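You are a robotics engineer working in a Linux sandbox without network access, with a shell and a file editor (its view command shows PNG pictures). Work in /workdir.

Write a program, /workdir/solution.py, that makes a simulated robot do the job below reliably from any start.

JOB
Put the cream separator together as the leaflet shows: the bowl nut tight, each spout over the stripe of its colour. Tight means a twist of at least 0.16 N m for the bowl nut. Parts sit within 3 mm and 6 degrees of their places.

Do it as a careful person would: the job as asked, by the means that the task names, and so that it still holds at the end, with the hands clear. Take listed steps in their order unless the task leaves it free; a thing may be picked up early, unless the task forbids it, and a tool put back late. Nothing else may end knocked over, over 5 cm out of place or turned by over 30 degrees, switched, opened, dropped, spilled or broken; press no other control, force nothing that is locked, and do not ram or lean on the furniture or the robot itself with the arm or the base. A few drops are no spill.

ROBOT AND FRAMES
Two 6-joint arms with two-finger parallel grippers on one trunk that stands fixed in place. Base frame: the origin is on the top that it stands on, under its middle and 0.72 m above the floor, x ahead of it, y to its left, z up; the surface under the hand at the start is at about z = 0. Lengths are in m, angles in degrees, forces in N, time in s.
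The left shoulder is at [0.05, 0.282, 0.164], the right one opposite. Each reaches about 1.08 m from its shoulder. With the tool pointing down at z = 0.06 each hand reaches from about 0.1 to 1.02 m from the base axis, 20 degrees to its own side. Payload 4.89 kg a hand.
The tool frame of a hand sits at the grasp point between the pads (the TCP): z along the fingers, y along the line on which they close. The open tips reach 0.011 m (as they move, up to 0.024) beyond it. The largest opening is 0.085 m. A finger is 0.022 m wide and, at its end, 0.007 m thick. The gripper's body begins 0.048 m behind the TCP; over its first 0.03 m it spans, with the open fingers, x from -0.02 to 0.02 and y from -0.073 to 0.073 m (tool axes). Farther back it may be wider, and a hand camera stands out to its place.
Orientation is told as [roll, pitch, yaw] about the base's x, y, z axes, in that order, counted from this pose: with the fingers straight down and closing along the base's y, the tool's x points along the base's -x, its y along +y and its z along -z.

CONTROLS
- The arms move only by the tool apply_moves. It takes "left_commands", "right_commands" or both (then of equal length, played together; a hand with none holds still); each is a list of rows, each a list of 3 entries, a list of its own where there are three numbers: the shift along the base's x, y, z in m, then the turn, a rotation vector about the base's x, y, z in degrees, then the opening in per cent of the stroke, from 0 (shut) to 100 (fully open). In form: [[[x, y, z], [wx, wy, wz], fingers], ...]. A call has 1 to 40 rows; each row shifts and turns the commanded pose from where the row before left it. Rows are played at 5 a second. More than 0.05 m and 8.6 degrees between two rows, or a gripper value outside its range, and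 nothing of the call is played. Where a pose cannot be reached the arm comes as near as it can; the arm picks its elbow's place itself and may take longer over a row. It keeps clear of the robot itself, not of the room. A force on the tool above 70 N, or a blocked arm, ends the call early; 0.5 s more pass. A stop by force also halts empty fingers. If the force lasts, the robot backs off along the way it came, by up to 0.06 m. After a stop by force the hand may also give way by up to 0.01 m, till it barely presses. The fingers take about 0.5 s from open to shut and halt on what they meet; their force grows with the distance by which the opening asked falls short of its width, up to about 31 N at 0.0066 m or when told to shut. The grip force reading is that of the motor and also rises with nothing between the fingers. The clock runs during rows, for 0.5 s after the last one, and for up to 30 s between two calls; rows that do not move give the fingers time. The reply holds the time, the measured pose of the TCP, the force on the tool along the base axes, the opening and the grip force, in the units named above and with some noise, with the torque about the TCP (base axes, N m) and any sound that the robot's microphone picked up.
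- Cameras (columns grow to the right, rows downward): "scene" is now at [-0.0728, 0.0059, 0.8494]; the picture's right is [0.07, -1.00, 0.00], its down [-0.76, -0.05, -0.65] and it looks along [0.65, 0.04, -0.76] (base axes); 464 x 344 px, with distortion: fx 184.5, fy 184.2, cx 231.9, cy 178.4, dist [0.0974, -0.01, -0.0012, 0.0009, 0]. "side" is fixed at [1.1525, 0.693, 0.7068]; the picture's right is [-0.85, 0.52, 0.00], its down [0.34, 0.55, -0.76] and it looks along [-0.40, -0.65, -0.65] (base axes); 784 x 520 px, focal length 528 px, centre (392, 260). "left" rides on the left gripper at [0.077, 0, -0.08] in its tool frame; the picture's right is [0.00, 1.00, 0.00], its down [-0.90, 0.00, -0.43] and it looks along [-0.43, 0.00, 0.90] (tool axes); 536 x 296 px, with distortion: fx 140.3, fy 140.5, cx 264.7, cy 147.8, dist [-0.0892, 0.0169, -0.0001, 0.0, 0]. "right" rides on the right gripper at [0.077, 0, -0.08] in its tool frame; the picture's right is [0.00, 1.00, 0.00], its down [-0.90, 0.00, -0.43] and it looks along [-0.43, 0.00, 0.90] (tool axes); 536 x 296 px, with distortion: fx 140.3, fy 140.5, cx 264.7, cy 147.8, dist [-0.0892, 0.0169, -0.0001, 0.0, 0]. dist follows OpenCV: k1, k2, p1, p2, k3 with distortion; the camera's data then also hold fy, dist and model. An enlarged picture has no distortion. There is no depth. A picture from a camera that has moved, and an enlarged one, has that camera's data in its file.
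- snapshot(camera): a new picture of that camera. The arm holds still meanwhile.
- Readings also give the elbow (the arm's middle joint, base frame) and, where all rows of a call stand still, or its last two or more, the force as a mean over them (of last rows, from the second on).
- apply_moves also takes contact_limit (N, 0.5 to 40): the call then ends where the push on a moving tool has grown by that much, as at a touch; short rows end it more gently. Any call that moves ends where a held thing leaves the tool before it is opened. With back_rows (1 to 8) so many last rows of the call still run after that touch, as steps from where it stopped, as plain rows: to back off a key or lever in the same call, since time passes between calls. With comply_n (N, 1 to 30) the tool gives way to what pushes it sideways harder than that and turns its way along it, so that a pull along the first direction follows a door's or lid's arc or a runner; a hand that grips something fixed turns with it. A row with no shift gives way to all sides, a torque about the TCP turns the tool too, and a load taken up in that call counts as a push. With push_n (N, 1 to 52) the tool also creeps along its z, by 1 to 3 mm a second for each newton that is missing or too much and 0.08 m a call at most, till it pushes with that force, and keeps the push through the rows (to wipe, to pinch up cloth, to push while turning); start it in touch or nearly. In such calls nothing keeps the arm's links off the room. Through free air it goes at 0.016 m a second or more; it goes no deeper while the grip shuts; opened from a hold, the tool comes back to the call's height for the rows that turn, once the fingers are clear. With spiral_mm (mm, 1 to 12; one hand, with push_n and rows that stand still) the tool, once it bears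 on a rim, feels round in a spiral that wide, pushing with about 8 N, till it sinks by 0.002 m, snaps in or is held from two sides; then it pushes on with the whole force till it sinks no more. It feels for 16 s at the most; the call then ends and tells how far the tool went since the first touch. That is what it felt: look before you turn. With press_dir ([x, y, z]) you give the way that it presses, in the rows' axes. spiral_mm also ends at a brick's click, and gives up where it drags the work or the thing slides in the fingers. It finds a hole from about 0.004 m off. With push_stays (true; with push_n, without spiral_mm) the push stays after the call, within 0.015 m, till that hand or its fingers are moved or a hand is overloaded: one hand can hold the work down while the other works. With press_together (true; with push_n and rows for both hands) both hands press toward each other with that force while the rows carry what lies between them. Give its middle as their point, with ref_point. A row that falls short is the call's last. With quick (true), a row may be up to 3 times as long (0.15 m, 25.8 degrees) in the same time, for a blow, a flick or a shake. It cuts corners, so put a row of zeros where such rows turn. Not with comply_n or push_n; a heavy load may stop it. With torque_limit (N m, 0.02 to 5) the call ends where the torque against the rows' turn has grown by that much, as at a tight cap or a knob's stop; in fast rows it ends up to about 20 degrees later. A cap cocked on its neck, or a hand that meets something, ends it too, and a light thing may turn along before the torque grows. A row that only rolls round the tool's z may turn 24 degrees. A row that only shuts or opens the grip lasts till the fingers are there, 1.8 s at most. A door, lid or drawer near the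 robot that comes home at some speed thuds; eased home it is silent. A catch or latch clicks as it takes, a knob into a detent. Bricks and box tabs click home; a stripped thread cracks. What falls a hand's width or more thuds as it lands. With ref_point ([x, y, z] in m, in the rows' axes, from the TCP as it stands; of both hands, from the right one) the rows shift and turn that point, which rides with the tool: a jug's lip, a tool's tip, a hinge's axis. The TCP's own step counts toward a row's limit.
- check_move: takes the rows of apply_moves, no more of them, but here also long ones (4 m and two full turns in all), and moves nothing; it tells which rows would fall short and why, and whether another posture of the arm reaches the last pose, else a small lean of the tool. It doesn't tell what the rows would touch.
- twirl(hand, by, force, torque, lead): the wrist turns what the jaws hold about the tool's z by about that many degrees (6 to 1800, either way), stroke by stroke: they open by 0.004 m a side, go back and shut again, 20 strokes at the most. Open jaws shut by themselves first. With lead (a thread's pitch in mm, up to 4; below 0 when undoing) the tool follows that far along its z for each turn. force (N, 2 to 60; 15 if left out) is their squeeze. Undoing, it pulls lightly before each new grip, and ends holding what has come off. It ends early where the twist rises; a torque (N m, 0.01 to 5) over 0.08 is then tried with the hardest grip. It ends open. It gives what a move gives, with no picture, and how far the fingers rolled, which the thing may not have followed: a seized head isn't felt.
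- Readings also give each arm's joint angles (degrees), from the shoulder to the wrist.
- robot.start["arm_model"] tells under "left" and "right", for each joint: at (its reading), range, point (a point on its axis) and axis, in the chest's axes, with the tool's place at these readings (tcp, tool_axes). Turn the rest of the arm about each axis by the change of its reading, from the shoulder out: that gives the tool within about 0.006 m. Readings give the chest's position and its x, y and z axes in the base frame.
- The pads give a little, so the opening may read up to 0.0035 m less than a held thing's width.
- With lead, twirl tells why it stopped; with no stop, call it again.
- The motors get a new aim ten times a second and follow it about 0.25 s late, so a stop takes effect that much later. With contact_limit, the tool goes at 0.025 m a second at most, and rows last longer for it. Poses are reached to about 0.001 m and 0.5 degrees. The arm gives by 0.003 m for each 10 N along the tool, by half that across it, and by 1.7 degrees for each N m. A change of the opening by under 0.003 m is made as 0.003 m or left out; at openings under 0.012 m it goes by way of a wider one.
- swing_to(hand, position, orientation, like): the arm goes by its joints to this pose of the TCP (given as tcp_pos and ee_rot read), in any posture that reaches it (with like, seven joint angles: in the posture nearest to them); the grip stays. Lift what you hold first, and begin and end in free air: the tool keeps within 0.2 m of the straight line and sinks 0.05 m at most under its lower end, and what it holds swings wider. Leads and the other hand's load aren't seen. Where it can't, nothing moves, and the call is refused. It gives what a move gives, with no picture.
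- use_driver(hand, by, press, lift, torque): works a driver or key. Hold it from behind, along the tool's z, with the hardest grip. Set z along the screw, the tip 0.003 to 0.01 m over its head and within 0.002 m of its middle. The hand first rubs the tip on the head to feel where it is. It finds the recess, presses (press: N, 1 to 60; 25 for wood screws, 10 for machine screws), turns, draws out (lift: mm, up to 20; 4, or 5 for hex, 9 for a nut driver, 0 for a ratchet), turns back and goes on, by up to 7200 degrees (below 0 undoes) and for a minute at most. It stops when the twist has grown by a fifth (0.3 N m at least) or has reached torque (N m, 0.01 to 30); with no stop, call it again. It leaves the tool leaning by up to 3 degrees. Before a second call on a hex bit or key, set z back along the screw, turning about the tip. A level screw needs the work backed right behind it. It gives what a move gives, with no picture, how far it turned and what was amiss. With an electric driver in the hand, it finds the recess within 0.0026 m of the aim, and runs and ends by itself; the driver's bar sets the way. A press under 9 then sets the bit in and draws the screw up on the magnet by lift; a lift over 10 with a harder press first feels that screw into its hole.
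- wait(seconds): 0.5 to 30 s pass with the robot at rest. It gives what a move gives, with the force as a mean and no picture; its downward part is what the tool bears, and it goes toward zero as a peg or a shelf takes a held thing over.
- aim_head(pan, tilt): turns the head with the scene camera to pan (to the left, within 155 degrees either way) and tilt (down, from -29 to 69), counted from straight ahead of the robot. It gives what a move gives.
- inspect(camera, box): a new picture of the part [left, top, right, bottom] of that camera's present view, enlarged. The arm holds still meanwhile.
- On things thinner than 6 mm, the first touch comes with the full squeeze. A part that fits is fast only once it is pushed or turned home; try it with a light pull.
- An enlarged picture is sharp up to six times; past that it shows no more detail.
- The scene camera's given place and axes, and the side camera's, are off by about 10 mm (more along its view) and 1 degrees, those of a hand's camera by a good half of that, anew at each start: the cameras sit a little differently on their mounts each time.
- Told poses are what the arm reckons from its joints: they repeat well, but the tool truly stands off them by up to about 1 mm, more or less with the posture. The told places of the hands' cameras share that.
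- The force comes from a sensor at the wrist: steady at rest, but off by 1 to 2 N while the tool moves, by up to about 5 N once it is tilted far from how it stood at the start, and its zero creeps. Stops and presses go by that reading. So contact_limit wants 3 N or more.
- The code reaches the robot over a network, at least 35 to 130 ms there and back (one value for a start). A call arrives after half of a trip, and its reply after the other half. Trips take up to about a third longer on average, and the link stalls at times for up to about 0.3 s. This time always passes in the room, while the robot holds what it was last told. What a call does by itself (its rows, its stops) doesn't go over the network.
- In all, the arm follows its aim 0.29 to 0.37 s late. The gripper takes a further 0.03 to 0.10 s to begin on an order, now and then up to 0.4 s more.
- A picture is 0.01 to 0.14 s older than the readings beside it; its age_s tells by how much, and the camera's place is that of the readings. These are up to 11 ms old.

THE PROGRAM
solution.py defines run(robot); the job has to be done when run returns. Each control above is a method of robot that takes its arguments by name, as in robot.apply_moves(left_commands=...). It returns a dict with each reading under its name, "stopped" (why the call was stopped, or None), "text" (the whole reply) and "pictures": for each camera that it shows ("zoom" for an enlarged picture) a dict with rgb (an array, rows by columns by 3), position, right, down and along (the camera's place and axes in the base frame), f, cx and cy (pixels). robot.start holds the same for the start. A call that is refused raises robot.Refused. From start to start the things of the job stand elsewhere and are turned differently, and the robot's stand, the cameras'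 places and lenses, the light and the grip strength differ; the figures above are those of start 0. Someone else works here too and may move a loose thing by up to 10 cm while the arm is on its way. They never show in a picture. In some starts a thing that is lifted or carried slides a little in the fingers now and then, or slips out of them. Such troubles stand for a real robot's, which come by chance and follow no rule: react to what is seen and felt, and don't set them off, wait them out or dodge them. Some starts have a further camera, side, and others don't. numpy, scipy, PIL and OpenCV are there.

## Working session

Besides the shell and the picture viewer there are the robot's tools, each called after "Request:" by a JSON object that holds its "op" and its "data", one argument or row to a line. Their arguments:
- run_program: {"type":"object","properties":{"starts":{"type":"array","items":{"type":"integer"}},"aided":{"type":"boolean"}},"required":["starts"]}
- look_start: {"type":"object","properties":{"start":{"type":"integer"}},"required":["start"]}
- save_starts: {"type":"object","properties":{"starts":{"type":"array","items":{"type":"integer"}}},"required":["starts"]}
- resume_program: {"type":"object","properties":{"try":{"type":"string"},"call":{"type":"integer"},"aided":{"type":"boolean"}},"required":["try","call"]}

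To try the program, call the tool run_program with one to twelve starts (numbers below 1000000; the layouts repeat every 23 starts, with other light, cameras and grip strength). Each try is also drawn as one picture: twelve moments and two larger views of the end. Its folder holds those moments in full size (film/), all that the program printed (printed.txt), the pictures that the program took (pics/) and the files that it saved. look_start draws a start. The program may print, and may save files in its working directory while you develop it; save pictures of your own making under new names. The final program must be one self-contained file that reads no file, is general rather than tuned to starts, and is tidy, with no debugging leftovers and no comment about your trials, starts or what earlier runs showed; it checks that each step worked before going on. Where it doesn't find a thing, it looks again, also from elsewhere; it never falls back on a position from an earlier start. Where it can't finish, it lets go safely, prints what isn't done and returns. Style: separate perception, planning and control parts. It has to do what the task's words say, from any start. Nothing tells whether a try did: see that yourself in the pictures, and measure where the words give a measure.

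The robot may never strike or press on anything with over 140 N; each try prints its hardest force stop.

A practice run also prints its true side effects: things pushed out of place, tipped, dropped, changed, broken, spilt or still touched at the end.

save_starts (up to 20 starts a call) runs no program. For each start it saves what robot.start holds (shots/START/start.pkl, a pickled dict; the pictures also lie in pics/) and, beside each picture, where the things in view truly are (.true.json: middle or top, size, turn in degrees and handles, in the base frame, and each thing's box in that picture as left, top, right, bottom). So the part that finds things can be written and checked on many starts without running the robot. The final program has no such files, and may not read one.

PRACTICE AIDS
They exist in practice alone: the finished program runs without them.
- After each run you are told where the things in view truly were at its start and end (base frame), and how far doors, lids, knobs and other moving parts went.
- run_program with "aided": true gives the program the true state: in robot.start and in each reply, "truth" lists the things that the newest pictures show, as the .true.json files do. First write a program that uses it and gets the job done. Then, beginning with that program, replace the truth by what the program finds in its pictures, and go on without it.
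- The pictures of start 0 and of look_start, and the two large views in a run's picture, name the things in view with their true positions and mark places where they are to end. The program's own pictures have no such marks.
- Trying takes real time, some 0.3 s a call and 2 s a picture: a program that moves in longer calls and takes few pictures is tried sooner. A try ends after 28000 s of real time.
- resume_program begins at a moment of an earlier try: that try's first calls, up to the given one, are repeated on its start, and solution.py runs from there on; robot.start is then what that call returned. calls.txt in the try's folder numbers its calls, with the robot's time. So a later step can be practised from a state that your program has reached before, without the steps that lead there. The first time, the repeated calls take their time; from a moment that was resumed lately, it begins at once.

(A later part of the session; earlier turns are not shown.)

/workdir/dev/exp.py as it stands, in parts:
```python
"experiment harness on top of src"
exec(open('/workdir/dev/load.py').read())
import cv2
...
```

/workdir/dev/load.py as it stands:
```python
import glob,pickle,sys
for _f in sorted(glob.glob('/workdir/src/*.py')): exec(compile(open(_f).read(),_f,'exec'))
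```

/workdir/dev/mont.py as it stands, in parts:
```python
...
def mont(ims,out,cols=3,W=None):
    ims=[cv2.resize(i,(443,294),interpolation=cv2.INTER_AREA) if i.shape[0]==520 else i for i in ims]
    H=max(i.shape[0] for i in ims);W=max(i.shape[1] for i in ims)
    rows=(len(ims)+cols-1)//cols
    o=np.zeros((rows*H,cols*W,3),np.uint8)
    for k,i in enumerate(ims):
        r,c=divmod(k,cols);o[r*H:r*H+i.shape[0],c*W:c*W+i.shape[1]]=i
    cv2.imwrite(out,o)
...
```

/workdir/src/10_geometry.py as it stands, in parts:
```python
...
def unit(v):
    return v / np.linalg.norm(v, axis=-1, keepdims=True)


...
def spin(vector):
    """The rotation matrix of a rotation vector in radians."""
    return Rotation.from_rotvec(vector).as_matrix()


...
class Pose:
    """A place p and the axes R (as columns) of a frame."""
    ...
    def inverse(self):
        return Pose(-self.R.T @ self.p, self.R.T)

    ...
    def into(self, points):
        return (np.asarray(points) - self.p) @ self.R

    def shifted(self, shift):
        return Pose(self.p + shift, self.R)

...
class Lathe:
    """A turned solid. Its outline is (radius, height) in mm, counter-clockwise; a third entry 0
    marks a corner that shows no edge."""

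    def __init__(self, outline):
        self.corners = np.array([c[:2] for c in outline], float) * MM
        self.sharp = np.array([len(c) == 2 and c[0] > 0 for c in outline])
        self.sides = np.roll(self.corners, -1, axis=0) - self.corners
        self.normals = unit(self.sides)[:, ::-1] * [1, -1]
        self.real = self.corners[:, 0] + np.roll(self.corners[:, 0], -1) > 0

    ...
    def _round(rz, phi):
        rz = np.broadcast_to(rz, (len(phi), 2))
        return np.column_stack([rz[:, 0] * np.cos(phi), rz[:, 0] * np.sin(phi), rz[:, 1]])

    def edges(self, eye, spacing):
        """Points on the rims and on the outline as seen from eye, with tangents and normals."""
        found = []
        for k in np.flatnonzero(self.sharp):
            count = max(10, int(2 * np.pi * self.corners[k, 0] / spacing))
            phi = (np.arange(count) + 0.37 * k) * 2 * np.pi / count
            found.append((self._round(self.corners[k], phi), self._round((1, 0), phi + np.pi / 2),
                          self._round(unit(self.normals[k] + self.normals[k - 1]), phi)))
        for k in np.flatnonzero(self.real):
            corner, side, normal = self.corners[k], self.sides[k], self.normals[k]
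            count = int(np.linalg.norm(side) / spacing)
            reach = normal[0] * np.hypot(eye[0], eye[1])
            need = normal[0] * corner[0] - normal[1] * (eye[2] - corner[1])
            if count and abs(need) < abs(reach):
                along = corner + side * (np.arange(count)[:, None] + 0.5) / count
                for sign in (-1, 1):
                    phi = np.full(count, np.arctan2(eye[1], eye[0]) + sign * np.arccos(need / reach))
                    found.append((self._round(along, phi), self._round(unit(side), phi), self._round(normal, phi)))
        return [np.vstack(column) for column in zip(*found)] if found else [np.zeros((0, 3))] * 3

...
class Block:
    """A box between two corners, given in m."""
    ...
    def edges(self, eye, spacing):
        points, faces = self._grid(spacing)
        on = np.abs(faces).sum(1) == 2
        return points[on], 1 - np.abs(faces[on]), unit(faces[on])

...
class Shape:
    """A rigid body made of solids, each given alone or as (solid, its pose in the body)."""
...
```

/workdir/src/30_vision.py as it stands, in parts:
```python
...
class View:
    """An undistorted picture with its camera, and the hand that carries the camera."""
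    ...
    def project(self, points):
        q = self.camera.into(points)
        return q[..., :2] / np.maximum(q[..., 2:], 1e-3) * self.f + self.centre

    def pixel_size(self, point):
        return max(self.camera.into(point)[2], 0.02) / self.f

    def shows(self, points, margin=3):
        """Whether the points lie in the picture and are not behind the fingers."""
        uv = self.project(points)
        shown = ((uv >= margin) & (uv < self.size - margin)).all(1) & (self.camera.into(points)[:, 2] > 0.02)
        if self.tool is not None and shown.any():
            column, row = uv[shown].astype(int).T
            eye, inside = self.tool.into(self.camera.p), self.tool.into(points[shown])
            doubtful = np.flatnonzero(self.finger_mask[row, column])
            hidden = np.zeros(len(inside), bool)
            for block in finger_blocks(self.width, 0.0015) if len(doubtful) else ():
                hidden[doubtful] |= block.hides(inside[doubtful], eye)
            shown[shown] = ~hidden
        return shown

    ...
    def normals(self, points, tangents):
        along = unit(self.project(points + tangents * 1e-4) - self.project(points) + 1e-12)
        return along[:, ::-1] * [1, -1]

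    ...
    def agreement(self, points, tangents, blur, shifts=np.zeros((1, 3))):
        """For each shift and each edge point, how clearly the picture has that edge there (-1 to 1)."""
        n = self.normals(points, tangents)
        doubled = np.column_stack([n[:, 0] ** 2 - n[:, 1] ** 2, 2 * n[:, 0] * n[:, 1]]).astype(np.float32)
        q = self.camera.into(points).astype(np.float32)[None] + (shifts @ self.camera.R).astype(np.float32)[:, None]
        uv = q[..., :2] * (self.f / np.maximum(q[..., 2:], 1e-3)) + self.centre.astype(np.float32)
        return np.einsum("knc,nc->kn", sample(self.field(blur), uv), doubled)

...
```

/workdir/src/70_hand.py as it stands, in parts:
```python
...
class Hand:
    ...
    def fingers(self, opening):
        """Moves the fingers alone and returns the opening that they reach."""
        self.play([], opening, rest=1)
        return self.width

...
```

Request:
{"op": "run_program", "data": {
  "starts": [2,5,8,9,11,13,14,17,18],
  "aided": true
}}

```text
start 2: the program ran to its end; ended at 84 s after 53 calls; force stops 0; side effects: none; picture: runs/015_start2/film.png
truly, at the start (base frame, m): bowl foot middle [0.651, -0.261, 0.058], turned 90.0 degrees; brass distributor middle [0.906, -0.226, 0.039], turned 90.0 degrees; cone disc middle [0.921, -0.486, 0.03], turned 90.0 degrees; cone disc middle [0.921, -0.396, 0.03], turned 90.0 degrees; rubber ring middle [0.656, -0.486, 0.025], turned 90.0 degrees; cone disc middle [0.921, -0.306, 0.03], turned 90.0 degrees; cone disc middle [0.836, -0.486, 0.03], turned 90.0 degrees; cone disc middle [0.836, -0.396, 0.03], turned 90.0 degrees; bowl hood middle [0.656, -0.371, 0.042], turned 90.0 degrees; cone disc middle [0.836, -0.306, 0.03], turned 90.0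 degrees; cone disc middle [0.751, -0.486, 0.03], turned 90.0 degrees; cone disc middle [0.751, -0.396, 0.03], turned 90.0 degrees; milk tank middle [0.721, 0.234, 0.05], turned 90.0 degrees; green top cone middle [0.751, -0.306, 0.036], turned 90.0 degrees; blue milk spout middle [0.76, 0.039, 0.053], turned 0.0 degrees; tap stopper middle [0.589, 0.157, 0.017], turned 112.0 degrees
truly, at the end (base frame, m): bowl foot middle [0.651, -0.261, 0.058], turned 90.0 degrees; brass distributor middle [0.906, -0.226, 0.039], turned 90.0 degrees; cone disc middle [0.921, -0.486, 0.03], turned 90.0 degrees; cone disc middle [0.921, -0.396, 0.03], turned 90.0 degrees; rubber ring middle [0.656, -0.486, 0.025], turned 90.0 degrees; cone disc middle [0.921, -0.306, 0.03], turned 90.0 degrees; cone disc middle [0.836, -0.486, 0.03], turned 90.0 degrees; cone disc middle [0.836, -0.396, 0.03], turned 90.0 degrees; bowl hood middle [0.656, -0.371, 0.042], turned 90.0 degrees; cone disc middle [0.836, -0.306, 0.03], turned 90.0 degrees; cone disc middle [0.751, -0.486, 0.03], turned 90.0 degrees; cone disc middle [0.751, -0.396, 0.03], turned 90.0 degrees; milk tank middle [0.721, 0.234, 0.05], turned 90.0 degrees; green top cone middle [0.751, -0.306, 0.036], turned 90.0 degrees; blue milk spout middle [0.76, 0.039, 0.053], turned 0.0 degrees; tap stopper middle [0.589, 0.157, 0.017], turned 112.0 degrees
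time 84.4

start 5: the program ran to its end; ended at 87 s after 53 calls; force stops 0; side effects: none; picture: runs/015_start5/film.png
truly, at the start (base frame, m): bowl foot middle [0.651, -0.211, 0.058], turned 90.0 degrees; brass distributor middle [0.906, -0.176, 0.039], turned 90.0 degrees; cone disc middle [0.921, -0.435, 0.03], turned 90.0 degrees; cone disc middle [0.921, -0.345, 0.03], turned 90.0 degrees; rubber ring middle [0.656, -0.435, 0.025], turned 90.0 degrees; cone disc middle [0.921, -0.255, 0.03], turned 90.0 degrees; cone disc middle [0.836, -0.435, 0.03], turned 90.0 degrees; cone disc middle [0.836, -0.345, 0.03], turned 90.0 degrees; bowl hood middle [0.656, -0.321, 0.042], turned 90.0 degrees; cone disc middle [0.836, -0.255, 0.03], turned 90.0 degrees; cone disc middle [0.751, -0.435, 0.03], turned 90.0 degrees; cone disc middle [0.751, -0.345, 0.03], turned 90.0 degrees; milk tank middle [0.652, 0.339, 0.05], turned -161.0 degrees; green top cone middle [0.751, -0.255, 0.036], turned 90.0 degrees; blue milk spout middle [0.76, 0.089, 0.053], turned 0.0 degrees; tap stopper middle [0.573, 0.186, 0.015], turned 129.0 degrees
truly, at the end (base frame, m): bowl foot middle [0.651, -0.211, 0.058], turned 90.0 degrees; brass distributor middle [0.906, -0.176, 0.039], turned 90.0 degrees; cone disc middle [0.921, -0.435, 0.03], turned 90.0 degrees; cone disc middle [0.921, -0.345, 0.03], turned 90.0 degrees; rubber ring middle [0.656, -0.435, 0.025], turned 90.0 degrees; cone disc middle [0.921, -0.255, 0.03], turned 90.0 degrees; cone disc middle [0.836, -0.435, 0.03], turned 90.0 degrees; cone disc middle [0.836, -0.345, 0.03], turned 90.0 degrees; bowl hood middle [0.656, -0.321, 0.042], turned 90.0 degrees; cone disc middle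 [0.836, -0.255, 0.03], turned 90.0 degrees; cone disc middle [0.751, -0.435, 0.03], turned 90.0 degrees; cone disc middle [0.751, -0.345, 0.03], turned 90.0 degrees; milk tank middle [0.652, 0.339, 0.05], turned -161.0 degrees; green top cone middle [0.751, -0.255, 0.036], turned 90.0 degrees; blue milk spout middle [0.76, 0.089, 0.053], turned 0.0 degrees; tap stopper middle [0.573, 0.186, 0.015], turned 129.0 degrees
time 86.7

start 8: the program ran to its end; ended at 88 s after 53 calls; force stops 0; side effects: none; picture: runs/015_start8/film.png
truly, at the start (base frame, m): bowl foot middle [0.651, -0.211, 0.058], turned 90.0 degrees; brass distributor middle [0.88, -0.169, 0.039], turned -27.0 degrees; cone disc middle [0.921, -0.436, 0.03], turned 90.0 degrees; cone disc middle [0.921, -0.346, 0.03], turned 90.0 degrees; rubber ring middle [0.656, -0.436, 0.025], turned 90.0 degrees; cone disc middle [0.921, -0.256, 0.03], turned 90.0 degrees; cone disc middle [0.836, -0.436, 0.03], turned 90.0 degrees; cone disc middle [0.836, -0.346, 0.03], turned 90.0 degrees; bowl hood middle [0.656, -0.321, 0.042], turned 90.0 degrees; cone disc middle [0.836, -0.256, 0.03], turned 90.0 degrees; cone disc middle [0.751, -0.436, 0.03], turned 90.0 degrees; cone disc middle [0.751, -0.346, 0.03], turned 90.0 degrees; milk tank middle [0.654, 0.316, 0.05], turned -141.0 degrees; green top cone middle [0.751, -0.256, 0.036], turned 90.0 degrees; blue milk spout middle [0.76, 0.089, 0.053], turned 0.0 degrees; tap stopper middle [0.554, 0.07, 0.009], turned -4.0 degrees
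truly, at the end (base frame, m): bowl foot middle [0.651, -0.211, 0.058], turned 90.0 degrees; brass distributor middle [0.88, -0.169, 0.039], turned -27.0 degrees; cone disc middle [0.921, -0.436, 0.03], turned 90.0 degrees; cone disc middle [0.921, -0.346, 0.03], turned 90.0 degrees; rubber ring middle [0.656, -0.436, 0.025], turned 90.0 degrees; cone disc middle [0.921, -0.256, 0.03], turned 90.0 degrees; cone disc middle [0.836, -0.436, 0.03], turned 90.0 degrees; cone disc middle [0.836, -0.346, 0.03], turned 90.0 degrees; bowl hood middle [0.656, -0.321, 0.042], turned 90.0 degrees; cone disc middle [0.836, -0.256, 0.03], turned 90.0 degrees; cone disc middle [0.751, -0.436, 0.03], turned 90.0 degrees; cone disc middle [0.751, -0.346, 0.03], turned 90.0 degrees; milk tank middle [0.654, 0.316, 0.05], turned -141.0 degrees; green top cone middle [0.751, -0.256, 0.036], turned 90.0 degrees; blue milk spout middle [0.76, 0.089, 0.053], turned 0.0 degrees; tap stopper middle [0.554, 0.07, 0.009], turned -4.0 degrees
time 88.5

start 9: the program ran to its end; ended at 91 s after 55 calls; force stops 0; side effects: none; picture: runs/015_start9/film.png
truly, at the start (base frame, m): bowl foot middle [0.701, -0.361, 0.058], turned 90.0 degrees; brass distributor middle [0.955, -0.309, 0.039], turned -99.0 degrees; cone disc middle [0.971, -0.585, 0.03], turned 90.0 degrees; cone disc middle [0.971, -0.495, 0.03], turned 90.0 degrees; rubber ring middle [0.706, -0.586, 0.025], turned 90.0 degrees; cone disc middle [0.971, -0.405, 0.03], turned 90.0 degrees; cone disc middle [0.886, -0.585, 0.03], turned 90.0 degrees; cone disc middle [0.886, -0.495, 0.03], turned 90.0 degrees; bowl hood middle [0.706, -0.471, 0.042], turned 90.0 degrees; cone disc middle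 [0.886, -0.405, 0.03], turned 90.0 degrees; cone disc middle [0.801, -0.586, 0.03], turned 90.0 degrees; cone disc middle [0.801, -0.496, 0.03], turned 90.0 degrees; milk tank middle [0.712, 0.203, 0.05], turned -78.0 degrees; green top cone middle [0.801, -0.406, 0.036], turned 90.0 degrees; blue milk spout middle [0.787, -0.027, 0.053], turned 14.0 degrees; tap stopper middle [0.662, -0.15, 0.019], turned -171.0 degrees
truly, at the end (base frame, m): bowl foot middle [0.701, -0.361, 0.058], turned 90.0 degrees; brass distributor middle [0.955, -0.309, 0.039], turned -99.0 degrees; cone disc middle [0.971, -0.585, 0.03], turned 90.0 degrees; cone disc middle [0.971, -0.495, 0.03], turned 90.0 degrees; rubber ring middle [0.706, -0.586, 0.025], turned 90.0 degrees; cone disc middle [0.971, -0.405, 0.03], turned 90.0 degrees; cone disc middle [0.886, -0.585, 0.03], turned 90.0 degrees; cone disc middle [0.886, -0.495, 0.03], turned 90.0 degrees; bowl hood middle [0.706, -0.471, 0.042], turned 90.0 degrees; cone disc middle [0.886, -0.405, 0.03], turned 90.0 degrees; cone disc middle [0.801, -0.586, 0.03], turned 90.0 degrees; cone disc middle [0.801, -0.496, 0.03], turned 90.0 degrees; milk tank middle [0.712, 0.203, 0.05], turned -78.0 degrees; green top cone middle [0.801, -0.406, 0.036], turned 90.0 degrees; blue milk spout middle [0.787, -0.027, 0.053], turned 14.0 degrees; tap stopper middle [0.662, -0.15, 0.019], turned -171.0 degrees
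time 90.4

start 11: the program ran to its end; ended at 89 s after 53 calls; force stops 0; side effects: none; picture: runs/015_start11/film.png
truly, at the start (base frame, m): bowl foot middle [0.651, -0.261, 0.058], turned 90.0 degrees; brass distributor middle [0.838, -0.188, 0.039], turned 101.0 degrees; cone disc middle [0.921, -0.485, 0.03], turned 90.0 degrees; cone disc middle [0.921, -0.395, 0.03], turned 90.0 degrees; rubber ring middle [0.656, -0.486, 0.025], turned 90.0 degrees; cone disc middle [0.921, -0.305, 0.03], turned 90.0 degrees; cone disc middle [0.836, -0.485, 0.03], turned 90.0 degrees; cone disc middle [0.836, -0.395, 0.03], turned 90.0 degrees; bowl hood middle [0.668, -0.369, 0.042], turned -170.0 degrees; cone disc middle [0.836, -0.305, 0.03], turned 90.0 degrees; cone disc middle [0.751, -0.485, 0.03], turned 90.0 degrees; cone disc middle [0.751, -0.395, 0.03], turned 90.0 degrees; milk tank middle [0.709, 0.293, 0.05], turned 6.0 degrees; green top cone middle [0.751, -0.305, 0.036], turned 90.0 degrees; blue milk spout middle [0.75, 0.048, 0.053], turned 168.0 degrees; tap stopper middle [0.592, -0.007, 0.019], turned -31.0 degrees
truly, at the end (base frame, m): bowl foot middle [0.651, -0.261, 0.058], turned 90.0 degrees; brass distributor middle [0.838, -0.188, 0.039], turned 101.0 degrees; cone disc middle [0.921, -0.485, 0.03], turned 90.0 degrees; cone disc middle [0.921, -0.395, 0.03], turned 90.0 degrees; rubber ring middle [0.656, -0.486, 0.025], turned 90.0 degrees; cone disc middle [0.921, -0.305, 0.03], turned 90.0 degrees; cone disc middle [0.836, -0.485, 0.03], turned 90.0 degrees; cone disc middle [0.836, -0.395, 0.03], turned 90.0 degrees; bowl hood middle [0.668, -0.369, 0.042], turned -170.0 degrees; cone disc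 middle [0.836, -0.305, 0.03], turned 90.0 degrees; cone disc middle [0.751, -0.485, 0.03], turned 90.0 degrees; cone disc middle [0.751, -0.395, 0.03], turned 90.0 degrees; milk tank middle [0.709, 0.293, 0.05], turned 6.0 degrees; green top cone middle [0.751, -0.305, 0.036], turned 90.0 degrees; blue milk spout middle [0.75, 0.048, 0.053], turned 168.0 degrees; tap stopper middle [0.592, -0.007, 0.019], turned -31.0 degrees
time 89.2

start 13: the program ran to its end; ended at 85 s after 53 calls; force stops 0; side effects: none; picture: runs/015_start13/film.png
truly, at the start (base frame, m): bowl foot middle [0.651, -0.161, 0.058], turned 90.0 degrees; brass distributor middle [0.817, -0.132, 0.039], turned -84.0 degrees; cone disc middle [0.921, -0.385, 0.03], turned 90.0 degrees; cone disc middle [0.921, -0.295, 0.03], turned 90.0 degrees; rubber ring middle [0.656, -0.385, 0.025], turned 90.0 degrees; cone disc middle [0.921, -0.205, 0.03], turned 90.0 degrees; cone disc middle [0.836, -0.385, 0.03], turned 90.0 degrees; cone disc middle [0.836, -0.295, 0.03], turned 90.0 degrees; bowl hood middle [0.656, -0.271, 0.042], turned 90.0 degrees; cone disc middle [0.836, -0.205, 0.03], turned 90.0 degrees; cone disc middle [0.751, -0.385, 0.03], turned 90.0 degrees; cone disc middle [0.751, -0.295, 0.03], turned 90.0 degrees; milk tank middle [0.71, 0.43, 0.05], turned 168.0 degrees; green top cone middle [0.751, -0.205, 0.036], turned 90.0 degrees; blue milk spout middle [0.76, 0.139, 0.053], turned 0.0 degrees; tap stopper middle [0.537, 0.03, 0.042], turned -133.0 degrees
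truly, at the end (base frame, m): bowl foot middle [0.651, -0.161, 0.058], turned 90.0 degrees; brass distributor middle [0.817, -0.132, 0.039], turned -84.0 degrees; cone disc middle [0.921, -0.385, 0.03], turned 90.0 degrees; cone disc middle [0.921, -0.295, 0.03], turned 90.0 degrees; rubber ring middle [0.656, -0.385, 0.025], turned 90.0 degrees; cone disc middle [0.921, -0.205, 0.03], turned 90.0 degrees; cone disc middle [0.836, -0.385, 0.03], turned 90.0 degrees; cone disc middle [0.836, -0.295, 0.03], turned 90.0 degrees; bowl hood middle [0.656, -0.271, 0.042], turned 90.0 degrees; cone disc middle [0.836, -0.205, 0.03], turned 90.0 degrees; cone disc middle [0.751, -0.385, 0.03], turned 90.0 degrees; cone disc middle [0.751, -0.295, 0.03], turned 90.0 degrees; milk tank middle [0.71, 0.43, 0.05], turned 168.0 degrees; green top cone middle [0.751, -0.205, 0.036], turned 90.0 degrees; blue milk spout middle [0.76, 0.139, 0.053], turned 0.0 degrees; tap stopper middle [0.537, 0.03, 0.042], turned -133.0 degrees
time 85.2

start 14: the program ran to its end; ended at 88 s after 53 calls; force stops 0; side effects: none; picture: runs/015_start14/film.png
truly, at the start (base frame, m): bowl foot middle [0.651, -0.261, 0.058], turned 90.0 degrees; brass distributor middle [0.906, -0.226, 0.039], turned 90.0 degrees; cone disc middle [0.921, -0.485, 0.03], turned 90.0 degrees; cone disc middle [0.921, -0.395, 0.03], turned 90.0 degrees; rubber ring middle [0.656, -0.485, 0.025], turned 90.0 degrees; cone disc middle [0.921, -0.305, 0.03], turned 90.0 degrees; cone disc middle [0.836, -0.485, 0.03], turned 90.0 degrees; cone disc middle [0.836, -0.395, 0.03], turned 90.0 degrees; bowl hood middle [0.656, -0.371, 0.042], turned 90.0 degrees; cone disc middle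 [0.836, -0.305, 0.03], turned 90.0 degrees; cone disc middle [0.751, -0.485, 0.03], turned 90.0 degrees; cone disc middle [0.751, -0.395, 0.03], turned 90.0 degrees; milk tank middle [0.741, 0.315, 0.05], turned -85.0 degrees; green top cone middle [0.751, -0.305, 0.036], turned 90.0 degrees; blue milk spout middle [0.679, 0.141, 0.053], turned 169.0 degrees; tap stopper middle [0.573, 0.022, 0.015], turned 140.0 degrees
truly, at the end (base frame, m): bowl foot middle [0.651, -0.261, 0.058], turned 90.0 degrees; brass distributor middle [0.906, -0.226, 0.039], turned 90.0 degrees; cone disc middle [0.921, -0.485, 0.03], turned 90.0 degrees; cone disc middle [0.921, -0.395, 0.03], turned 90.0 degrees; rubber ring middle [0.656, -0.485, 0.025], turned 90.0 degrees; cone disc middle [0.921, -0.305, 0.03], turned 90.0 degrees; cone disc middle [0.836, -0.485, 0.03], turned 90.0 degrees; cone disc middle [0.836, -0.395, 0.03], turned 90.0 degrees; bowl hood middle [0.656, -0.371, 0.042], turned 90.0 degrees; cone disc middle [0.836, -0.305, 0.03], turned 90.0 degrees; cone disc middle [0.751, -0.485, 0.03], turned 90.0 degrees; cone disc middle [0.751, -0.395, 0.03], turned 90.0 degrees; milk tank middle [0.741, 0.315, 0.05], turned -85.0 degrees; green top cone middle [0.751, -0.305, 0.036], turned 90.0 degrees; blue milk spout middle [0.679, 0.141, 0.053], turned 169.0 degrees; tap stopper middle [0.573, 0.022, 0.015], turned 140.0 degrees
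time 88.2

start 17: the program ran to its end; ended at 87 s after 53 calls; force stops 0; side effects: none; picture: runs/015_start17/film.png
truly, at the start (base frame, m): bowl foot middle [0.655, -0.303, 0.058], turned 59.0 degrees; brass distributor middle [0.84, -0.249, 0.039], turned -152.0 degrees; cone disc middle [0.921, -0.536, 0.03], turned 90.0 degrees; cone disc middle [0.921, -0.446, 0.03], turned 90.0 degrees; rubber ring middle [0.656, -0.536, 0.025], turned 90.0 degrees; cone disc middle [0.921, -0.356, 0.03], turned 90.0 degrees; cone disc middle [0.836, -0.536, 0.03], turned 90.0 degrees; cone disc middle [0.836, -0.446, 0.03], turned 90.0 degrees; bowl hood middle [0.656, -0.421, 0.042], turned 90.0 degrees; cone disc middle [0.836, -0.356, 0.03], turned 90.0 degrees; cone disc middle [0.751, -0.536, 0.03], turned 90.0 degrees; cone disc middle [0.751, -0.446, 0.03], turned 90.0 degrees; milk tank middle [0.665, 0.246, 0.05], turned -16.0 degrees; green top cone middle [0.751, -0.356, 0.036], turned 90.0 degrees; blue milk spout middle [0.76, -0.011, 0.053], turned 0.0 degrees; tap stopper middle [0.575, 0.097, 0.015], turned -138.0 degrees
truly, at the end (base frame, m): bowl foot middle [0.655, -0.303, 0.058], turned 59.0 degrees; brass distributor middle [0.84, -0.249, 0.039], turned -152.0 degrees; cone disc middle [0.921, -0.536, 0.03], turned 90.0 degrees; cone disc middle [0.921, -0.446, 0.03], turned 90.0 degrees; rubber ring middle [0.656, -0.536, 0.025], turned 90.0 degrees; cone disc middle [0.921, -0.356, 0.03], turned 90.0 degrees; cone disc middle [0.836, -0.536, 0.03], turned 90.0 degrees; cone disc middle [0.836, -0.446, 0.03], turned 90.0 degrees; bowl hood middle [0.656, -0.421, 0.042], turned 90.0 degrees; cone disc middle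 [0.836, -0.356, 0.03], turned 90.0 degrees; cone disc middle [0.751, -0.536, 0.03], turned 90.0 degrees; cone disc middle [0.751, -0.446, 0.03], turned 90.0 degrees; milk tank middle [0.665, 0.246, 0.05], turned -16.0 degrees; green top cone middle [0.751, -0.356, 0.036], turned 90.0 degrees; blue milk spout middle [0.76, -0.011, 0.053], turned 0.0 degrees; tap stopper middle [0.575, 0.097, 0.015], turned -138.0 degrees
time 86.5

start 18: the program ran to its end; ended at 89 s after 55 calls; force stops 0; side effects: none; picture: runs/015_start18/film.png
truly, at the start (base frame, m): bowl foot middle [0.701, -0.361, 0.058], turned 90.0 degrees; brass distributor middle [0.894, -0.326, 0.039], turned -166.0 degrees; cone disc middle [0.971, -0.586, 0.03], turned 90.0 degrees; cone disc middle [0.971, -0.496, 0.03], turned 90.0 degrees; rubber ring middle [0.706, -0.586, 0.025], turned 90.0 degrees; cone disc middle [0.971, -0.406, 0.03], turned 90.0 degrees; cone disc middle [0.886, -0.586, 0.03], turned 90.0 degrees; cone disc middle [0.886, -0.496, 0.03], turned 90.0 degrees; bowl hood middle [0.716, -0.459, 0.042], turned 173.0 degrees; cone disc middle [0.886, -0.406, 0.03], turned 90.0 degrees; cone disc middle [0.801, -0.586, 0.03], turned 90.0 degrees; cone disc middle [0.801, -0.496, 0.03], turned 90.0 degrees; milk tank middle [0.724, 0.129, 0.05], turned -19.0 degrees; green top cone middle [0.801, -0.406, 0.036], turned 90.0 degrees; blue milk spout middle [0.81, -0.061, 0.053], turned 0.0 degrees; tap stopper middle [0.687, -0.067, 0.019], turned 60.0 degrees
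truly, at the end (base frame, m): bowl foot middle [0.701, -0.361, 0.058], turned 90.0 degrees; brass distributor middle [0.894, -0.326, 0.039], turned -166.0 degrees; cone disc middle [0.971, -0.586, 0.03], turned 90.0 degrees; cone disc middle [0.971, -0.496, 0.03], turned 90.0 degrees; rubber ring middle [0.706, -0.586, 0.025], turned 90.0 degrees; cone disc middle [0.971, -0.406, 0.03], turned 90.0 degrees; cone disc middle [0.886, -0.586, 0.03], turned 90.0 degrees; cone disc middle [0.886, -0.496, 0.03], turned 90.0 degrees; bowl hood middle [0.716, -0.459, 0.042], turned 173.0 degrees; cone disc middle [0.886, -0.406, 0.03], turned 90.0 degrees; cone disc middle [0.801, -0.586, 0.03], turned 90.0 degrees; cone disc middle [0.801, -0.496, 0.03], turned 90.0 degrees; milk tank middle [0.724, 0.129, 0.05], turned -19.0 degrees; green top cone middle [0.801, -0.406, 0.036], turned 90.0 degrees; blue milk spout middle [0.81, -0.061, 0.053], turned 0.0 degrees; tap stopper middle [0.687, -0.067, 0.019], turned 60.0 degrees
time 89.3
```

```bash
cd /workdir && cat > src/35_fit.py <<'E'


@dataclass
class Fit:
    """Where a shape lies, and the share of its edges that the pictures confirm."""
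    pose: Pose
    support: float
    count: int


def spread(shift, tilt=0.0, yaw=0.0):
    """How far a pose may be off: along three axes in mm, then about them in degrees."""
    return np.concatenate([np.broadcast_to(shift, 3) * MM, np.radians([*np.broadcast_to(tilt, 2), yaw])]) + 1e-7


def edge_terms(view, shape, pose, frame, span, others=()):
    """The normal equations of the small shift and turn, in a frame, that bring the shape's edges onto
    those of the picture; then how many edge points were found, and how many were looked for."""
    spacing = max(3 * view.pixel_size(pose.out(shape.middle)), shape.radius / 22)
    points, tangents = view.edges(shape, pose, spacing, others)
    if len(points) < 6:
        return np.zeros((6, 6)), np.zeros(6), 0.0, 0
    offsets, sure, slopes = view.offsets(points, tangents, span + 0.5)
    weights = sure * np.clip(1 - (offsets / span) ** 2, 0, 1) ** 2
    rows = np.hstack([slopes @ frame.R, np.cross(points - frame.p, slopes) @ frame.R])
    return (rows.T * weights) @ rows, rows.T @ (weights * offsets), weights.sum(), len(points)


def fit(views, shape, pose, leeway, others=(), frame=None, spans=(4, 3, 2, 2)):
    """Moves a shape onto the edges of the pictures. Its leeway counts in the frame, if one is given."""
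    frame, moved = frame or Pose(pose.p), np.zeros(6)
    for span in spans:
        terms = [edge_terms(view, shape, pose, frame, span, others) for view in views]
        matrix, pull, found, count = (sum(column) for column in zip(*terms))
        trust = 4 * min(1.0, 60 / max(found, 1.0))
        step = np.linalg.solve(trust * matrix + np.diag(leeway ** -2), trust * pull - moved / leeway ** 2)
        moved += step
        pose = frame * Pose(step[:3], spin(step[3:])) * frame.inverse() * pose
    return Fit(pose, found / (count + 4), count)


def scan(views, shape, pose, shifts, step, others=()):
    """How well the pictures agree with the shape at each shift of its pose."""
    total, count = np.zeros(len(shifts)), 12
    for view in views:
        size = view.pixel_size(pose.out(shape.middle))
        points, tangents = view.edges(shape, pose, max(4 * size, shape.radius / 5), others)
        if len(points):
            total += view.agreement(points, tangents, 0.45 * step / size, shifts).sum(1)
            count += len(points)
    return total / count


def lattice(spans, step):
    """Shifts on a grid, within so much to either side along the three axes."""
    return np.array(list(product(*(np.arange(-int(span / step), int(span / step) + 1) * step for span in spans))))


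def locate(views, shape, pose, spans, leeway, others=(), frame=None):
    """Fits a shape that lies within some span of a pose, along each of the base's axes."""
    step = max(max(spans) / 9, 1.5 * min(view.pixel_size(pose.p) for view in views))
    shifts = lattice(spans, step)
    shift = shifts[scan(views, shape, pose, shifts, step, others).argmax()]
    if step > 3 * min(view.pixel_size(pose.p) for view in views):
        shifts = shift + lattice(np.minimum(spans, step), step / 3)
        shift = shifts[scan(views, shape, pose, shifts, step / 3, others).argmax()]
    return fit(views, shape, pose.shifted(shift), leeway, others, frame and frame.shifted(shift))


def sweep(views, shape, rests, region, wanted):
    """The likeliest poses of a shape that lies in a region (a block) in one of the poses of rest."""
    step = float(np.clip(shape.radius / 14, 0.002, 0.004))
    shifts, cell = lattice((10 * step, 10 * step, 0), step * 0.999), 21 * step
    peaks = []
    for x, y in product(*(np.arange(region.low[k] + cell / 2, region.high[k] + cell / 2, cell) for k in (0, 1))):
        near = [view for view in views if view.shows(np.array([[x, y, rests[0].p[2]]]), -15)[0]]
        for rest in rests if near else ():
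            pose = rest.shifted((x, y, 0))
            scores = scan(near, shape, pose, shifts, step)
            peaks.append((scores.max(), pose.shifted(shifts[scores.argmax()])))
    best = []
    for _, pose in sorted(peaks, key=lambda peak: -peak[0]):
        if len(best) < wanted and all(gap(pose.p, p.p) > 0.012 or np.trace(pose.R.T @ p.R) < 2 for p in best):
            best.append(pose)
    return best


def calibrate(views, shape, pose, mount):
    """The camera's true seat on its hand and the shape's pose, from views of it from several sides.
    Last comes the share of the edges that they confirm."""
    leeway = np.concatenate([spread((30, 30, 0.05)), spread(8, 0.8, 0.8)])
    own, moved = [], np.zeros(12)
    for view in views:
        view.camera = view.told * mount
        own.append(locate([view], shape, pose, (0.03, 0.03, 0.012), spread(20)).pose)
    for span in (2, 4, 3, 2, 2, 1.5):
        matrix, pull, support = np.diag(leeway ** -2), -moved / leeway ** 2, []
        for view, seen in zip(views, own):
            terms = edge_terms(view, shape, seen, Pose(seen.p), span)
            R, lever = view.camera.R, np.cross(np.eye(3), seen.p - view.camera.p)
            rows = np.hstack([np.eye(6), -np.block([[R, -lever @ R], [np.zeros((3, 3)), R]])])
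            trust = 4 * min(1.0, 60 / max(terms[2], 1.0))
            matrix += trust * rows.T @ terms[0] @ rows
            pull += trust * rows.T @ (terms[1] + terms[0][:, :3] @ (seen.p - pose.p))
            support.append(terms[2] / (terms[3] + 4))
        step = np.linalg.solve(matrix, pull)
        moved += step
        pose, mount = pose.shifted(step[:3]), mount * Pose(step[6:9], spin(step[9:]))
        own = [pose] * len(views)
        for view in views:
            view.camera = view.told * mount
    return mount, pose, min(support)
E
sed -i 's/^def tile_placeholder.*//' src/35_fit.py
cat > dev/off.py <<'E'
"offline access to the survey data"
exec(open('/workdir/dev/load.py').read())
sys.path.insert(0,'/workdir/dev'); from mont import mont,lab
import time
A=np.array; np.set_printoptions(precision=4,suppress=True,linewidth=200)
STARTS=[2,5,8,9,11,13,14,17,18]
def load(s,run='015'):
    d=pickle.load(open(f'/workdir/runs/{run}_start{s}/log.pkl','rb'))
    try: mm=pickle.load(open(f'/workdir/tmp/mm{s}.pkl','rb'))
    except Exception: mm=None
    for e in d['log']: e['v']=View(e['pic'],mm and Pose(**mm[e['hand']]),Pose(*e['tcp']),e['w'])
    d['views']=lambda tag,hand=None:[e['v'] for e in d['log'] if e['tag']==tag and hand in(None,e['hand'])]
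    return d
def draw(v,items,t='',sc=1,gamma=.75,px=7):
    im=lab(cv2.resize(v.rgb.astype(np.uint8),None,fx=sc,fy=sc,interpolation=cv2.INTER_CUBIC),t,gamma)
    for shape,pose in items:
        P,T=v.edges(shape,pose,v.pixel_size(pose.p)*px)
        for u in (v.project(P)+.5)*sc-.5: cv2.circle(im,(int(u[0]*16),int(u[1]*16)),12,(0,255,0),-1,cv2.LINE_AA,4)
    return im
def pm(m): return np.round(m.p*1000,1),np.round(Rotation.from_matrix(m.R).as_rotvec(degrees=True),2)
E
cat > tmp/q.py <<'E'
exec(open('/workdir/dev/off.py').read())
for s in STARTS:
    d=load(s); mm={}
    for h in('left','right'):
        t=time.time(); m,p,sup=calibrate(d['views']('cal',h),BASE,Pose(d['B']+[.008,-.007,0]),Pose())
        print(s,h,*pm(m),np.round((p.p-d['B'])*1000,2),round(sup,2),round(time.time()-t,1)); mm[h]=dict(p=m.p,R=m.R)
    pickle.dump(mm,open(f'tmp/mm{s}.pkl','wb'))
mont([draw(v,[(BASE,p)]) for v in d['views']('cal')[2:8]],'tmp/a.png',3)
E
python3 tmp/q.py
```

```text
2 left [-1.  -0.1 -0.5] [-0.1  -0.05 -0.35] [-0.33 -0.14 -0.  ] 0.39 0.3
2 right [-0.5 -5.4 -9.2] [-0.38 -0.09  0.43] [ 0.21 -0.2  -0.  ] 0.61 0.3
5 left [-1.4 -0.2 -1.9] [ 0.6   0.4  -0.32] [ 0.39 -0.2  -0.  ] 0.56 0.3
5 right [ 3.6 -6.9  3. ] [ 0.74  0.29 -0.54] [ 0.65 -0.42  0.  ] 0.57 0.3
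8 left [ 1.2 -0.7 -4.1] [ 0.62  0.34 -0.58] [ 0.43 -0.05 -0.  ] 0.58 0.3
8 right [  4.3  -2.1 -15.6] [-0.23  0.08  0.96] [ 0.14  0.64 -0.  ] 0.46 0.3
9 left [-3.8 -2.8 -0.4] [ 0.25 -0.17  0.23] [-0.59  0.07 -0.02] 0.29 0.3
9 right [ 0.8 -0.9  3.7] [ 0.41  0.04 -0.06] [-1.08  1.6   0.  ] 0.56 0.3
11 left [ 0.9  0.4 -0.6] [ 0.01 -0.53 -0.34] [-0.   -0.21 -0.  ] 0.5 0.3
11 right [-3.8 -2.6  5.9] [ 0.19 -0.61  0.81] [-1.09 -0.39 -0.  ] 0.59 0.3
13 left [0.2 3.9 7.6] [-0.03  0.53 -0.53] [0.18 0.01 0.  ] 0.58 0.3
13 right [ 6.2 -2.8 -6.6] [-0.23  0.58 -0.53] [ 1.   -0.26  0.  ] 0.51 0.3
14 left [-1.3  2.8 -0.5] [ 0.28 -0.38 -0.31] [-0.16  0.43 -0.  ] 0.57 0.3
14 right [ -0.7  -1.1 -11.9] [-0.48 -0.5  -0.01] [-0.66  1.06 -0.  ] 0.62 0.3
17 left [ 3.6 -5.8 -4.6] [0.29 0.39 0.12] [ 0.96 -0.58  0.  ] 0.22 0.3
17 right [ -2.6   0.6 -12.7] [-0.47 -0.32  0.27] [-0.18  0.63 -0.  ] 0.63 0.3
18 left [-2.5  2.3  6.5] [-0.11 -0.33 -0.34] [ 0.07  0.29 -0.01] 0.52 0.3
18 right [-2.3 -6.5  3. ] [-0.02  0.    0.01] [-1.1   0.28  0.  ] 0.64 0.2
```

View /workdir/tmp/a.png

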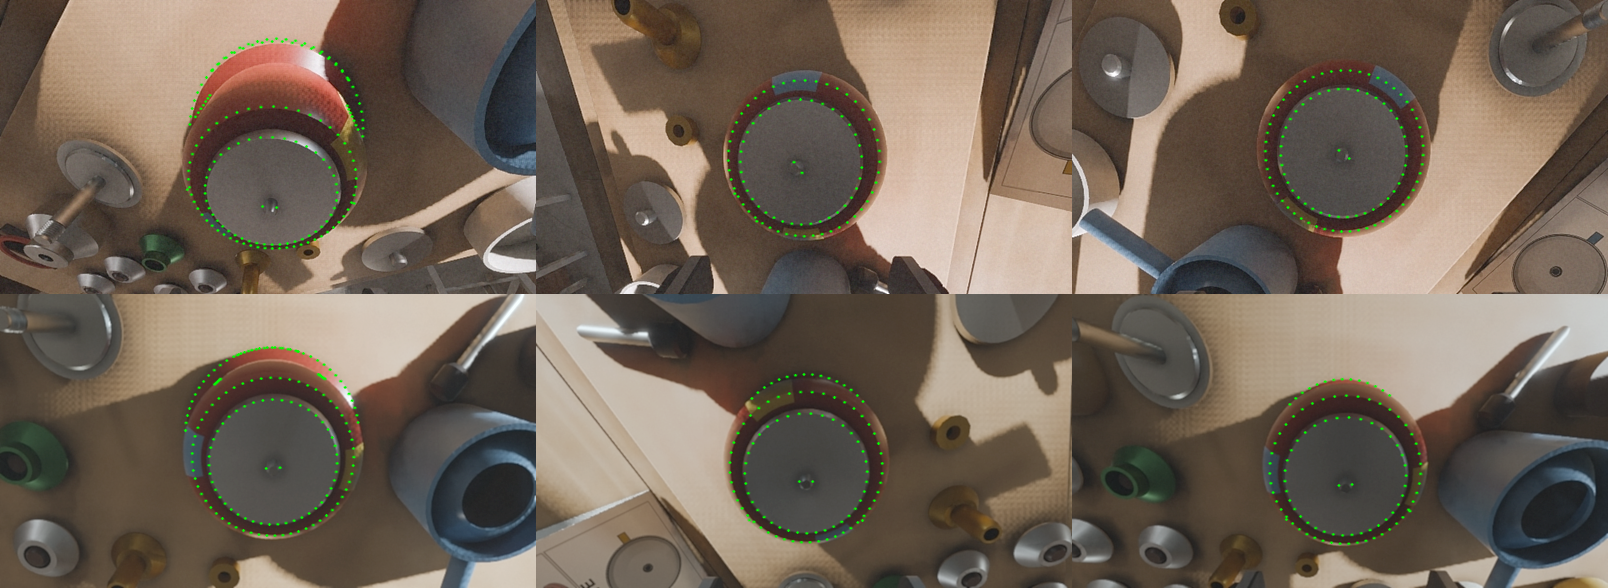

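```bash
cd /workdir && python3 - <<'E'
s=open('src/10_geometry.py').read()
old=s[s.index("        found = []\n        for k in np.flatnonzero(self.sharp):"):s.index("        for k in np.flatnonzero(self.real):\n            corner, side, normal")]
new='''        found = []
        for k in np.flatnonzero(self.corners[:, 0] > 0):
            count = max(10, int(2 * np.pi * self.corners[k, 0] / spacing))
            phi = (np.arange(count) + 0.37 * k) * 2 * np.pi / count
            if not self.sharp[k]:
                rays = eye - self._round(self.corners[k], phi)
                phi = phi[np.prod([(self._round(self.normals[j], phi) * rays).sum(1) for j in (k - 1, k)], axis=0) < 0]
            found.append((self._round(self.corners[k], phi), self._round((1, 0), phi + np.pi / 2),
                          self._round(unit(self.normals[k] + self.normals[k - 1]), phi)))
'''
s=s.replace(old,new).replace("marks a corner that shows no edge.","marks a corner that shows only as an outline.").replace("return [np.vstack(column) for column in zip(*found)] if found else [np.zeros((0, 3))] * 3","return [np.vstack(column) for column in zip(*found)]")
open('src/10_geometry.py','w').write(s)
E
python3 tmp/q.py | cut -c1-100
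cat > tmp/q2.py <<'E'
exec(open('/workdir/dev/off.py').read())
def body(s): return Shape(s.pieces[0])
K=dict(base=(BASE,.01,1),tank=(TANK,.01,1),blue=(body(MILK_SPOUT),.01,1),yellow=(body(CREAM_SPOUT),.01,1),chamber=(CHAMBER,.01,1),float=(FLOAT,.01,1),foot=(FOOT,.01,1),hood=(HOOD,.01,1),ring=(RING,.022,1),disc=(DISC,.022,8),green=(TOP_CONE,.022,1),dist=(DISTRIBUTOR,.01,1),holder=(HOLDER,.01,1),nut=(NUT,.01,1))
region=Block((.48,-.68,0),(1.04,.55,0))
out={}
for s in map(int,sys.argv[1:]):
    d=load(s); V=d['views']('survey'); print('start',s)
    for n,(sh,z,c) in K.items():
        t=time.time(); C=sweep(V,sh,[Pose((0,0,z))],region,c+4); F=[fit([v for v in V if v.shows(p.p[None],-15)[0]],sh,p,spread((4,4,.1))) for p in C]
        F.sort(key=lambda f:-f.support); out[s,n]=[(f.pose.p,f.support) for f in F]
        print(' ',n,round(time.time()-t,1),' '.join(f'({f.pose.p[0]-d["B"][0]:.3f},{f.pose.p[1]-d["B"][1]:.3f}){f.support:.2f}' for f in F[max(0,c-2):c+2]))
pickle.dump(out,open(f'tmp/cand{sys.argv[1]}.pkl','wb'))
E
python3 tmp/q2.py 2 18
```

```text
2 left [-1.  -0.  -0.8] [-0.11 -0.09 -0.24] [-0.38 -0.1  -0.  ] 0.39 0.4
2 right [-0.7 -5.  -9.2] [-0.31 -0.03  0.41] [ 0.17 -0.16 -0.  ] 0.53 0.3
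5 left [-1.3 -0.1 -1.9] [0.61 0.31 0.09] [ 0.38 -0.15 -0.  ] 0.52 0.4
5 right [ 3.5 -6.7  3.1] [ 0.77  0.28 -0.32] [ 0.61 -0.34 -0.  ] 0.5 0.4
8 left [ 1.2 -0.7 -3.7] [ 0.65  0.25 -0.04] [ 0.43  0.06 -0.  ] 0.57 0.4
8 right [  4.   -2.5 -13.9] [-0.15  0.19  0.69] [ 0.14  0.96 -0.  ] 0.44 0.4
9 left [-3.7 -3.1 -0.8] [ 0.21 -0.16  0.27] [-0.78  0.38 -0.01] 0.4 0.4
9 right [ 0.8 -0.8  3.6] [0.42 0.03 0.04] [-1.11  1.63  0.  ] 0.52 0.4
11 left [ 0.9  0.3 -0.3] [ 0.01 -0.52 -0.29] [ 0.   -0.13 -0.  ] 0.51 0.4
11 right [-3.8 -2.6  6.1] [ 0.21 -0.59  0.8 ] [-1.07 -0.34  0.  ] 0.54 0.4
13 left [0.3 4.  7.7] [-0.02  0.36  0.23] [0.21 0.03 0.  ] 0.52 0.4
13 right [ 6.3 -2.6 -6.8] [-0.22  0.52 -0.31] [ 0.99 -0.27  0.  ] 0.45 0.4
14 left [-1.3  2.8  0. ] [ 0.3  -0.37 -0.26] [-0.06  0.51 -0.  ] 0.53 0.4
14 right [ -0.7  -1.  -11.5] [-0.44 -0.51  0.09] [-0.6   1.12 -0.  ] 0.56 0.4
17 left [ 3.5 -5.8 -6.3] [0.32 0.39 0.33] [ 0.35 -0.01  0.01] 0.45 0.4
17 right [ -2.5   0.9 -13. ] [-0.45 -0.36  0.37] [-0.17  0.62 -0.  ] 0.55 0.4
18 left [-2.6  2.3  6.5] [-0.11 -0.29 -0.42] [0.1  0.31 0.  ] 0.52 0.4
18 right [-2.4 -6.4  3.1] [-0.01  0.05 -0.1 ] [-1.06  0.38  0.  ] 0.56 0.4
start 2Traceback (most recent call last):
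  File "/workdir/tmp/q2.py", line 9, in <module>
    t=time.time(); C=sweep(V,sh,[Pose((0,0,z))],region,c+4); F=[fit([v for v in V if v.shows(p.p[None],-15)[0]],sh,p,spread((4,4,.1))) for p in C]
                     ~~~~~^^^^^^^^^^^^^^^^^^^^^^^^^^^^^^^^^
  File "/workdir/src/35_fit.py", line 76, in sweep
    near = [view for view in views if view.shows(np.array([[x, y, rests[0].p[2]]]), -15)[0]]
                                      ~~~~~~~~~~^^^^^^^^^^^^^^^^^^^^^^^^^^^^^^^^^^^^^^^^
  File "/workdir/src/30_vision.py", line 42, in shows
    doubtful = np.flatnonzero(self.finger_mask[row, column])
                              ~~~~~~~~~~~~~~~~^^^^^^^^^^^^^
IndexError: index 546 is out of bounds for axis 1 with size 536
```

```bash
cd /workdir && python3 - <<'E'
s=open('src/30_vision.py').read()
old=s[s.index("    def shows(self, points, margin=3):"):s.index("        if self.tool is not None and shown.any():")]
new='''    def frames(self, points, margin):
        """Whether the points lie in the picture, by a margin in pixels."""
        uv = self.project(points)
        return ((uv >= margin) & (uv < self.size - margin)).all(-1) & (self.camera.into(points)[..., 2] > 0.02)

    def shows(self, points):
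        """Whether the points lie in the picture and are not behind the fingers."""
        shown = self.frames(points, 3)
'''
s=s.replace(old,new).replace("column, row = uv[shown].astype(int).T","column, row = self.project(points[shown]).astype(int).T")
open('src/30_vision.py','w').write(s)
s=open('src/35_fit.py').read()
s=s.replace("view.shows(np.array([[x, y, rests[0].p[2]]]), -15)[0]","view.frames((x, y, rests[0].p[2]), -15)")
open('src/35_fit.py','w').write(s)
E
sed -i 's/v.shows(p.p\[None\],-15)\[0\]/v.frames(p.p,-15)/' tmp/q2.py; python3 tmp/q2.py 2 18
```

```text
start 2
  base 1.1 (0.000,0.000)0.49 (0.012,-0.003)0.19 (0.025,0.145)0.13
  tank 0.9 (-0.000,0.345)0.45 (0.293,-0.553)0.12 (0.117,-0.195)0.11
  blue 0.8 (0.004,0.150)0.63 (-0.003,0.005)0.17 (-0.079,-0.351)0.13
  yellow 0.9 (0.180,0.305)0.48 (0.193,0.178)0.21 (0.019,0.001)0.18
  chamber 0.7 (0.188,0.176)0.35 (0.180,0.305)0.31 (0.016,0.001)0.19
  float 0.8 (0.187,0.058)0.46 (-0.053,-0.372)0.29 (-0.054,-0.266)0.28
  foot 0.8 (-0.069,-0.150)0.53 (-0.063,-0.375)0.46 (0.199,-0.281)0.21
  hood 0.9 (-0.064,-0.260)0.62 (0.091,0.673)0.23 (-0.072,-0.346)0.21
  ring 1.0 (-0.063,-0.375)0.72 (-0.069,-0.150)0.47 (0.201,-0.373)0.32
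  disc 1.5 (0.202,-0.285)0.50 (0.116,-0.195)0.45 (0.031,-0.194)0.43 (-0.062,-0.376)0.40
  green 1.5 (0.202,-0.375)0.49 (0.201,-0.195)0.42 (0.116,-0.285)0.42
  dist 1.0 (0.186,-0.115)0.44 (0.033,-0.285)0.29 (0.120,-0.285)0.25
  holder 1.4 (-0.086,0.204)0.37 (-0.056,-0.364)0.26 (0.117,-0.279)0.21
  nut 1.5 (0.104,-0.116)0.44 (0.126,-0.387)0.30 (-0.048,-0.371)0.28
start 18
  base 1.2 (-0.001,0.001)0.41 (0.007,0.149)0.15 (-0.237,-0.023)0.15
  tank 0.9 (-0.047,0.340)0.56 (-0.072,-0.263)0.12 (0.115,-0.371)0.11
  blue 0.8 (0.006,0.150)0.35 (-0.090,-0.325)0.24 (-0.008,0.000)0.19
  yellow 1.0 (0.166,0.334)0.42 (0.197,0.175)0.21 (-0.057,-0.357)0.19
  chamber 0.7 (0.188,0.176)0.45 (0.160,0.333)0.29 (0.019,-0.007)0.23
  float 0.9 (0.188,0.058)0.47 (0.125,-0.291)0.24 (-0.052,-0.375)0.24
  foot 0.8 (-0.069,-0.150)0.58 (-0.063,-0.374)0.42 (0.199,-0.370)0.29
  hood 1.0 (-0.054,-0.248)0.66 (0.160,0.323)0.19 (0.026,0.145)0.16
  ring 1.1 (-0.063,-0.374)0.72 (-0.069,-0.149)0.57 (0.114,-0.193)0.31
  disc 1.4 (0.117,-0.374)0.57 (0.032,-0.374)0.54 (0.030,-0.195)0.48 (-0.062,-0.377)0.46
  green 1.4 (0.030,-0.194)0.53 (0.115,-0.194)0.49 (0.116,-0.283)0.44
  dist 1.0 (0.123,-0.114)0.50 (0.209,-0.380)0.25 (0.205,-0.290)0.25
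  holder 1.4 (-0.086,0.206)0.42 (-0.074,-0.145)0.28 (-0.064,-0.364)0.27
  nut 1.6 (0.129,-0.031)0.53 (0.128,-0.200)0.36 (0.216,-0.297)0.32
```

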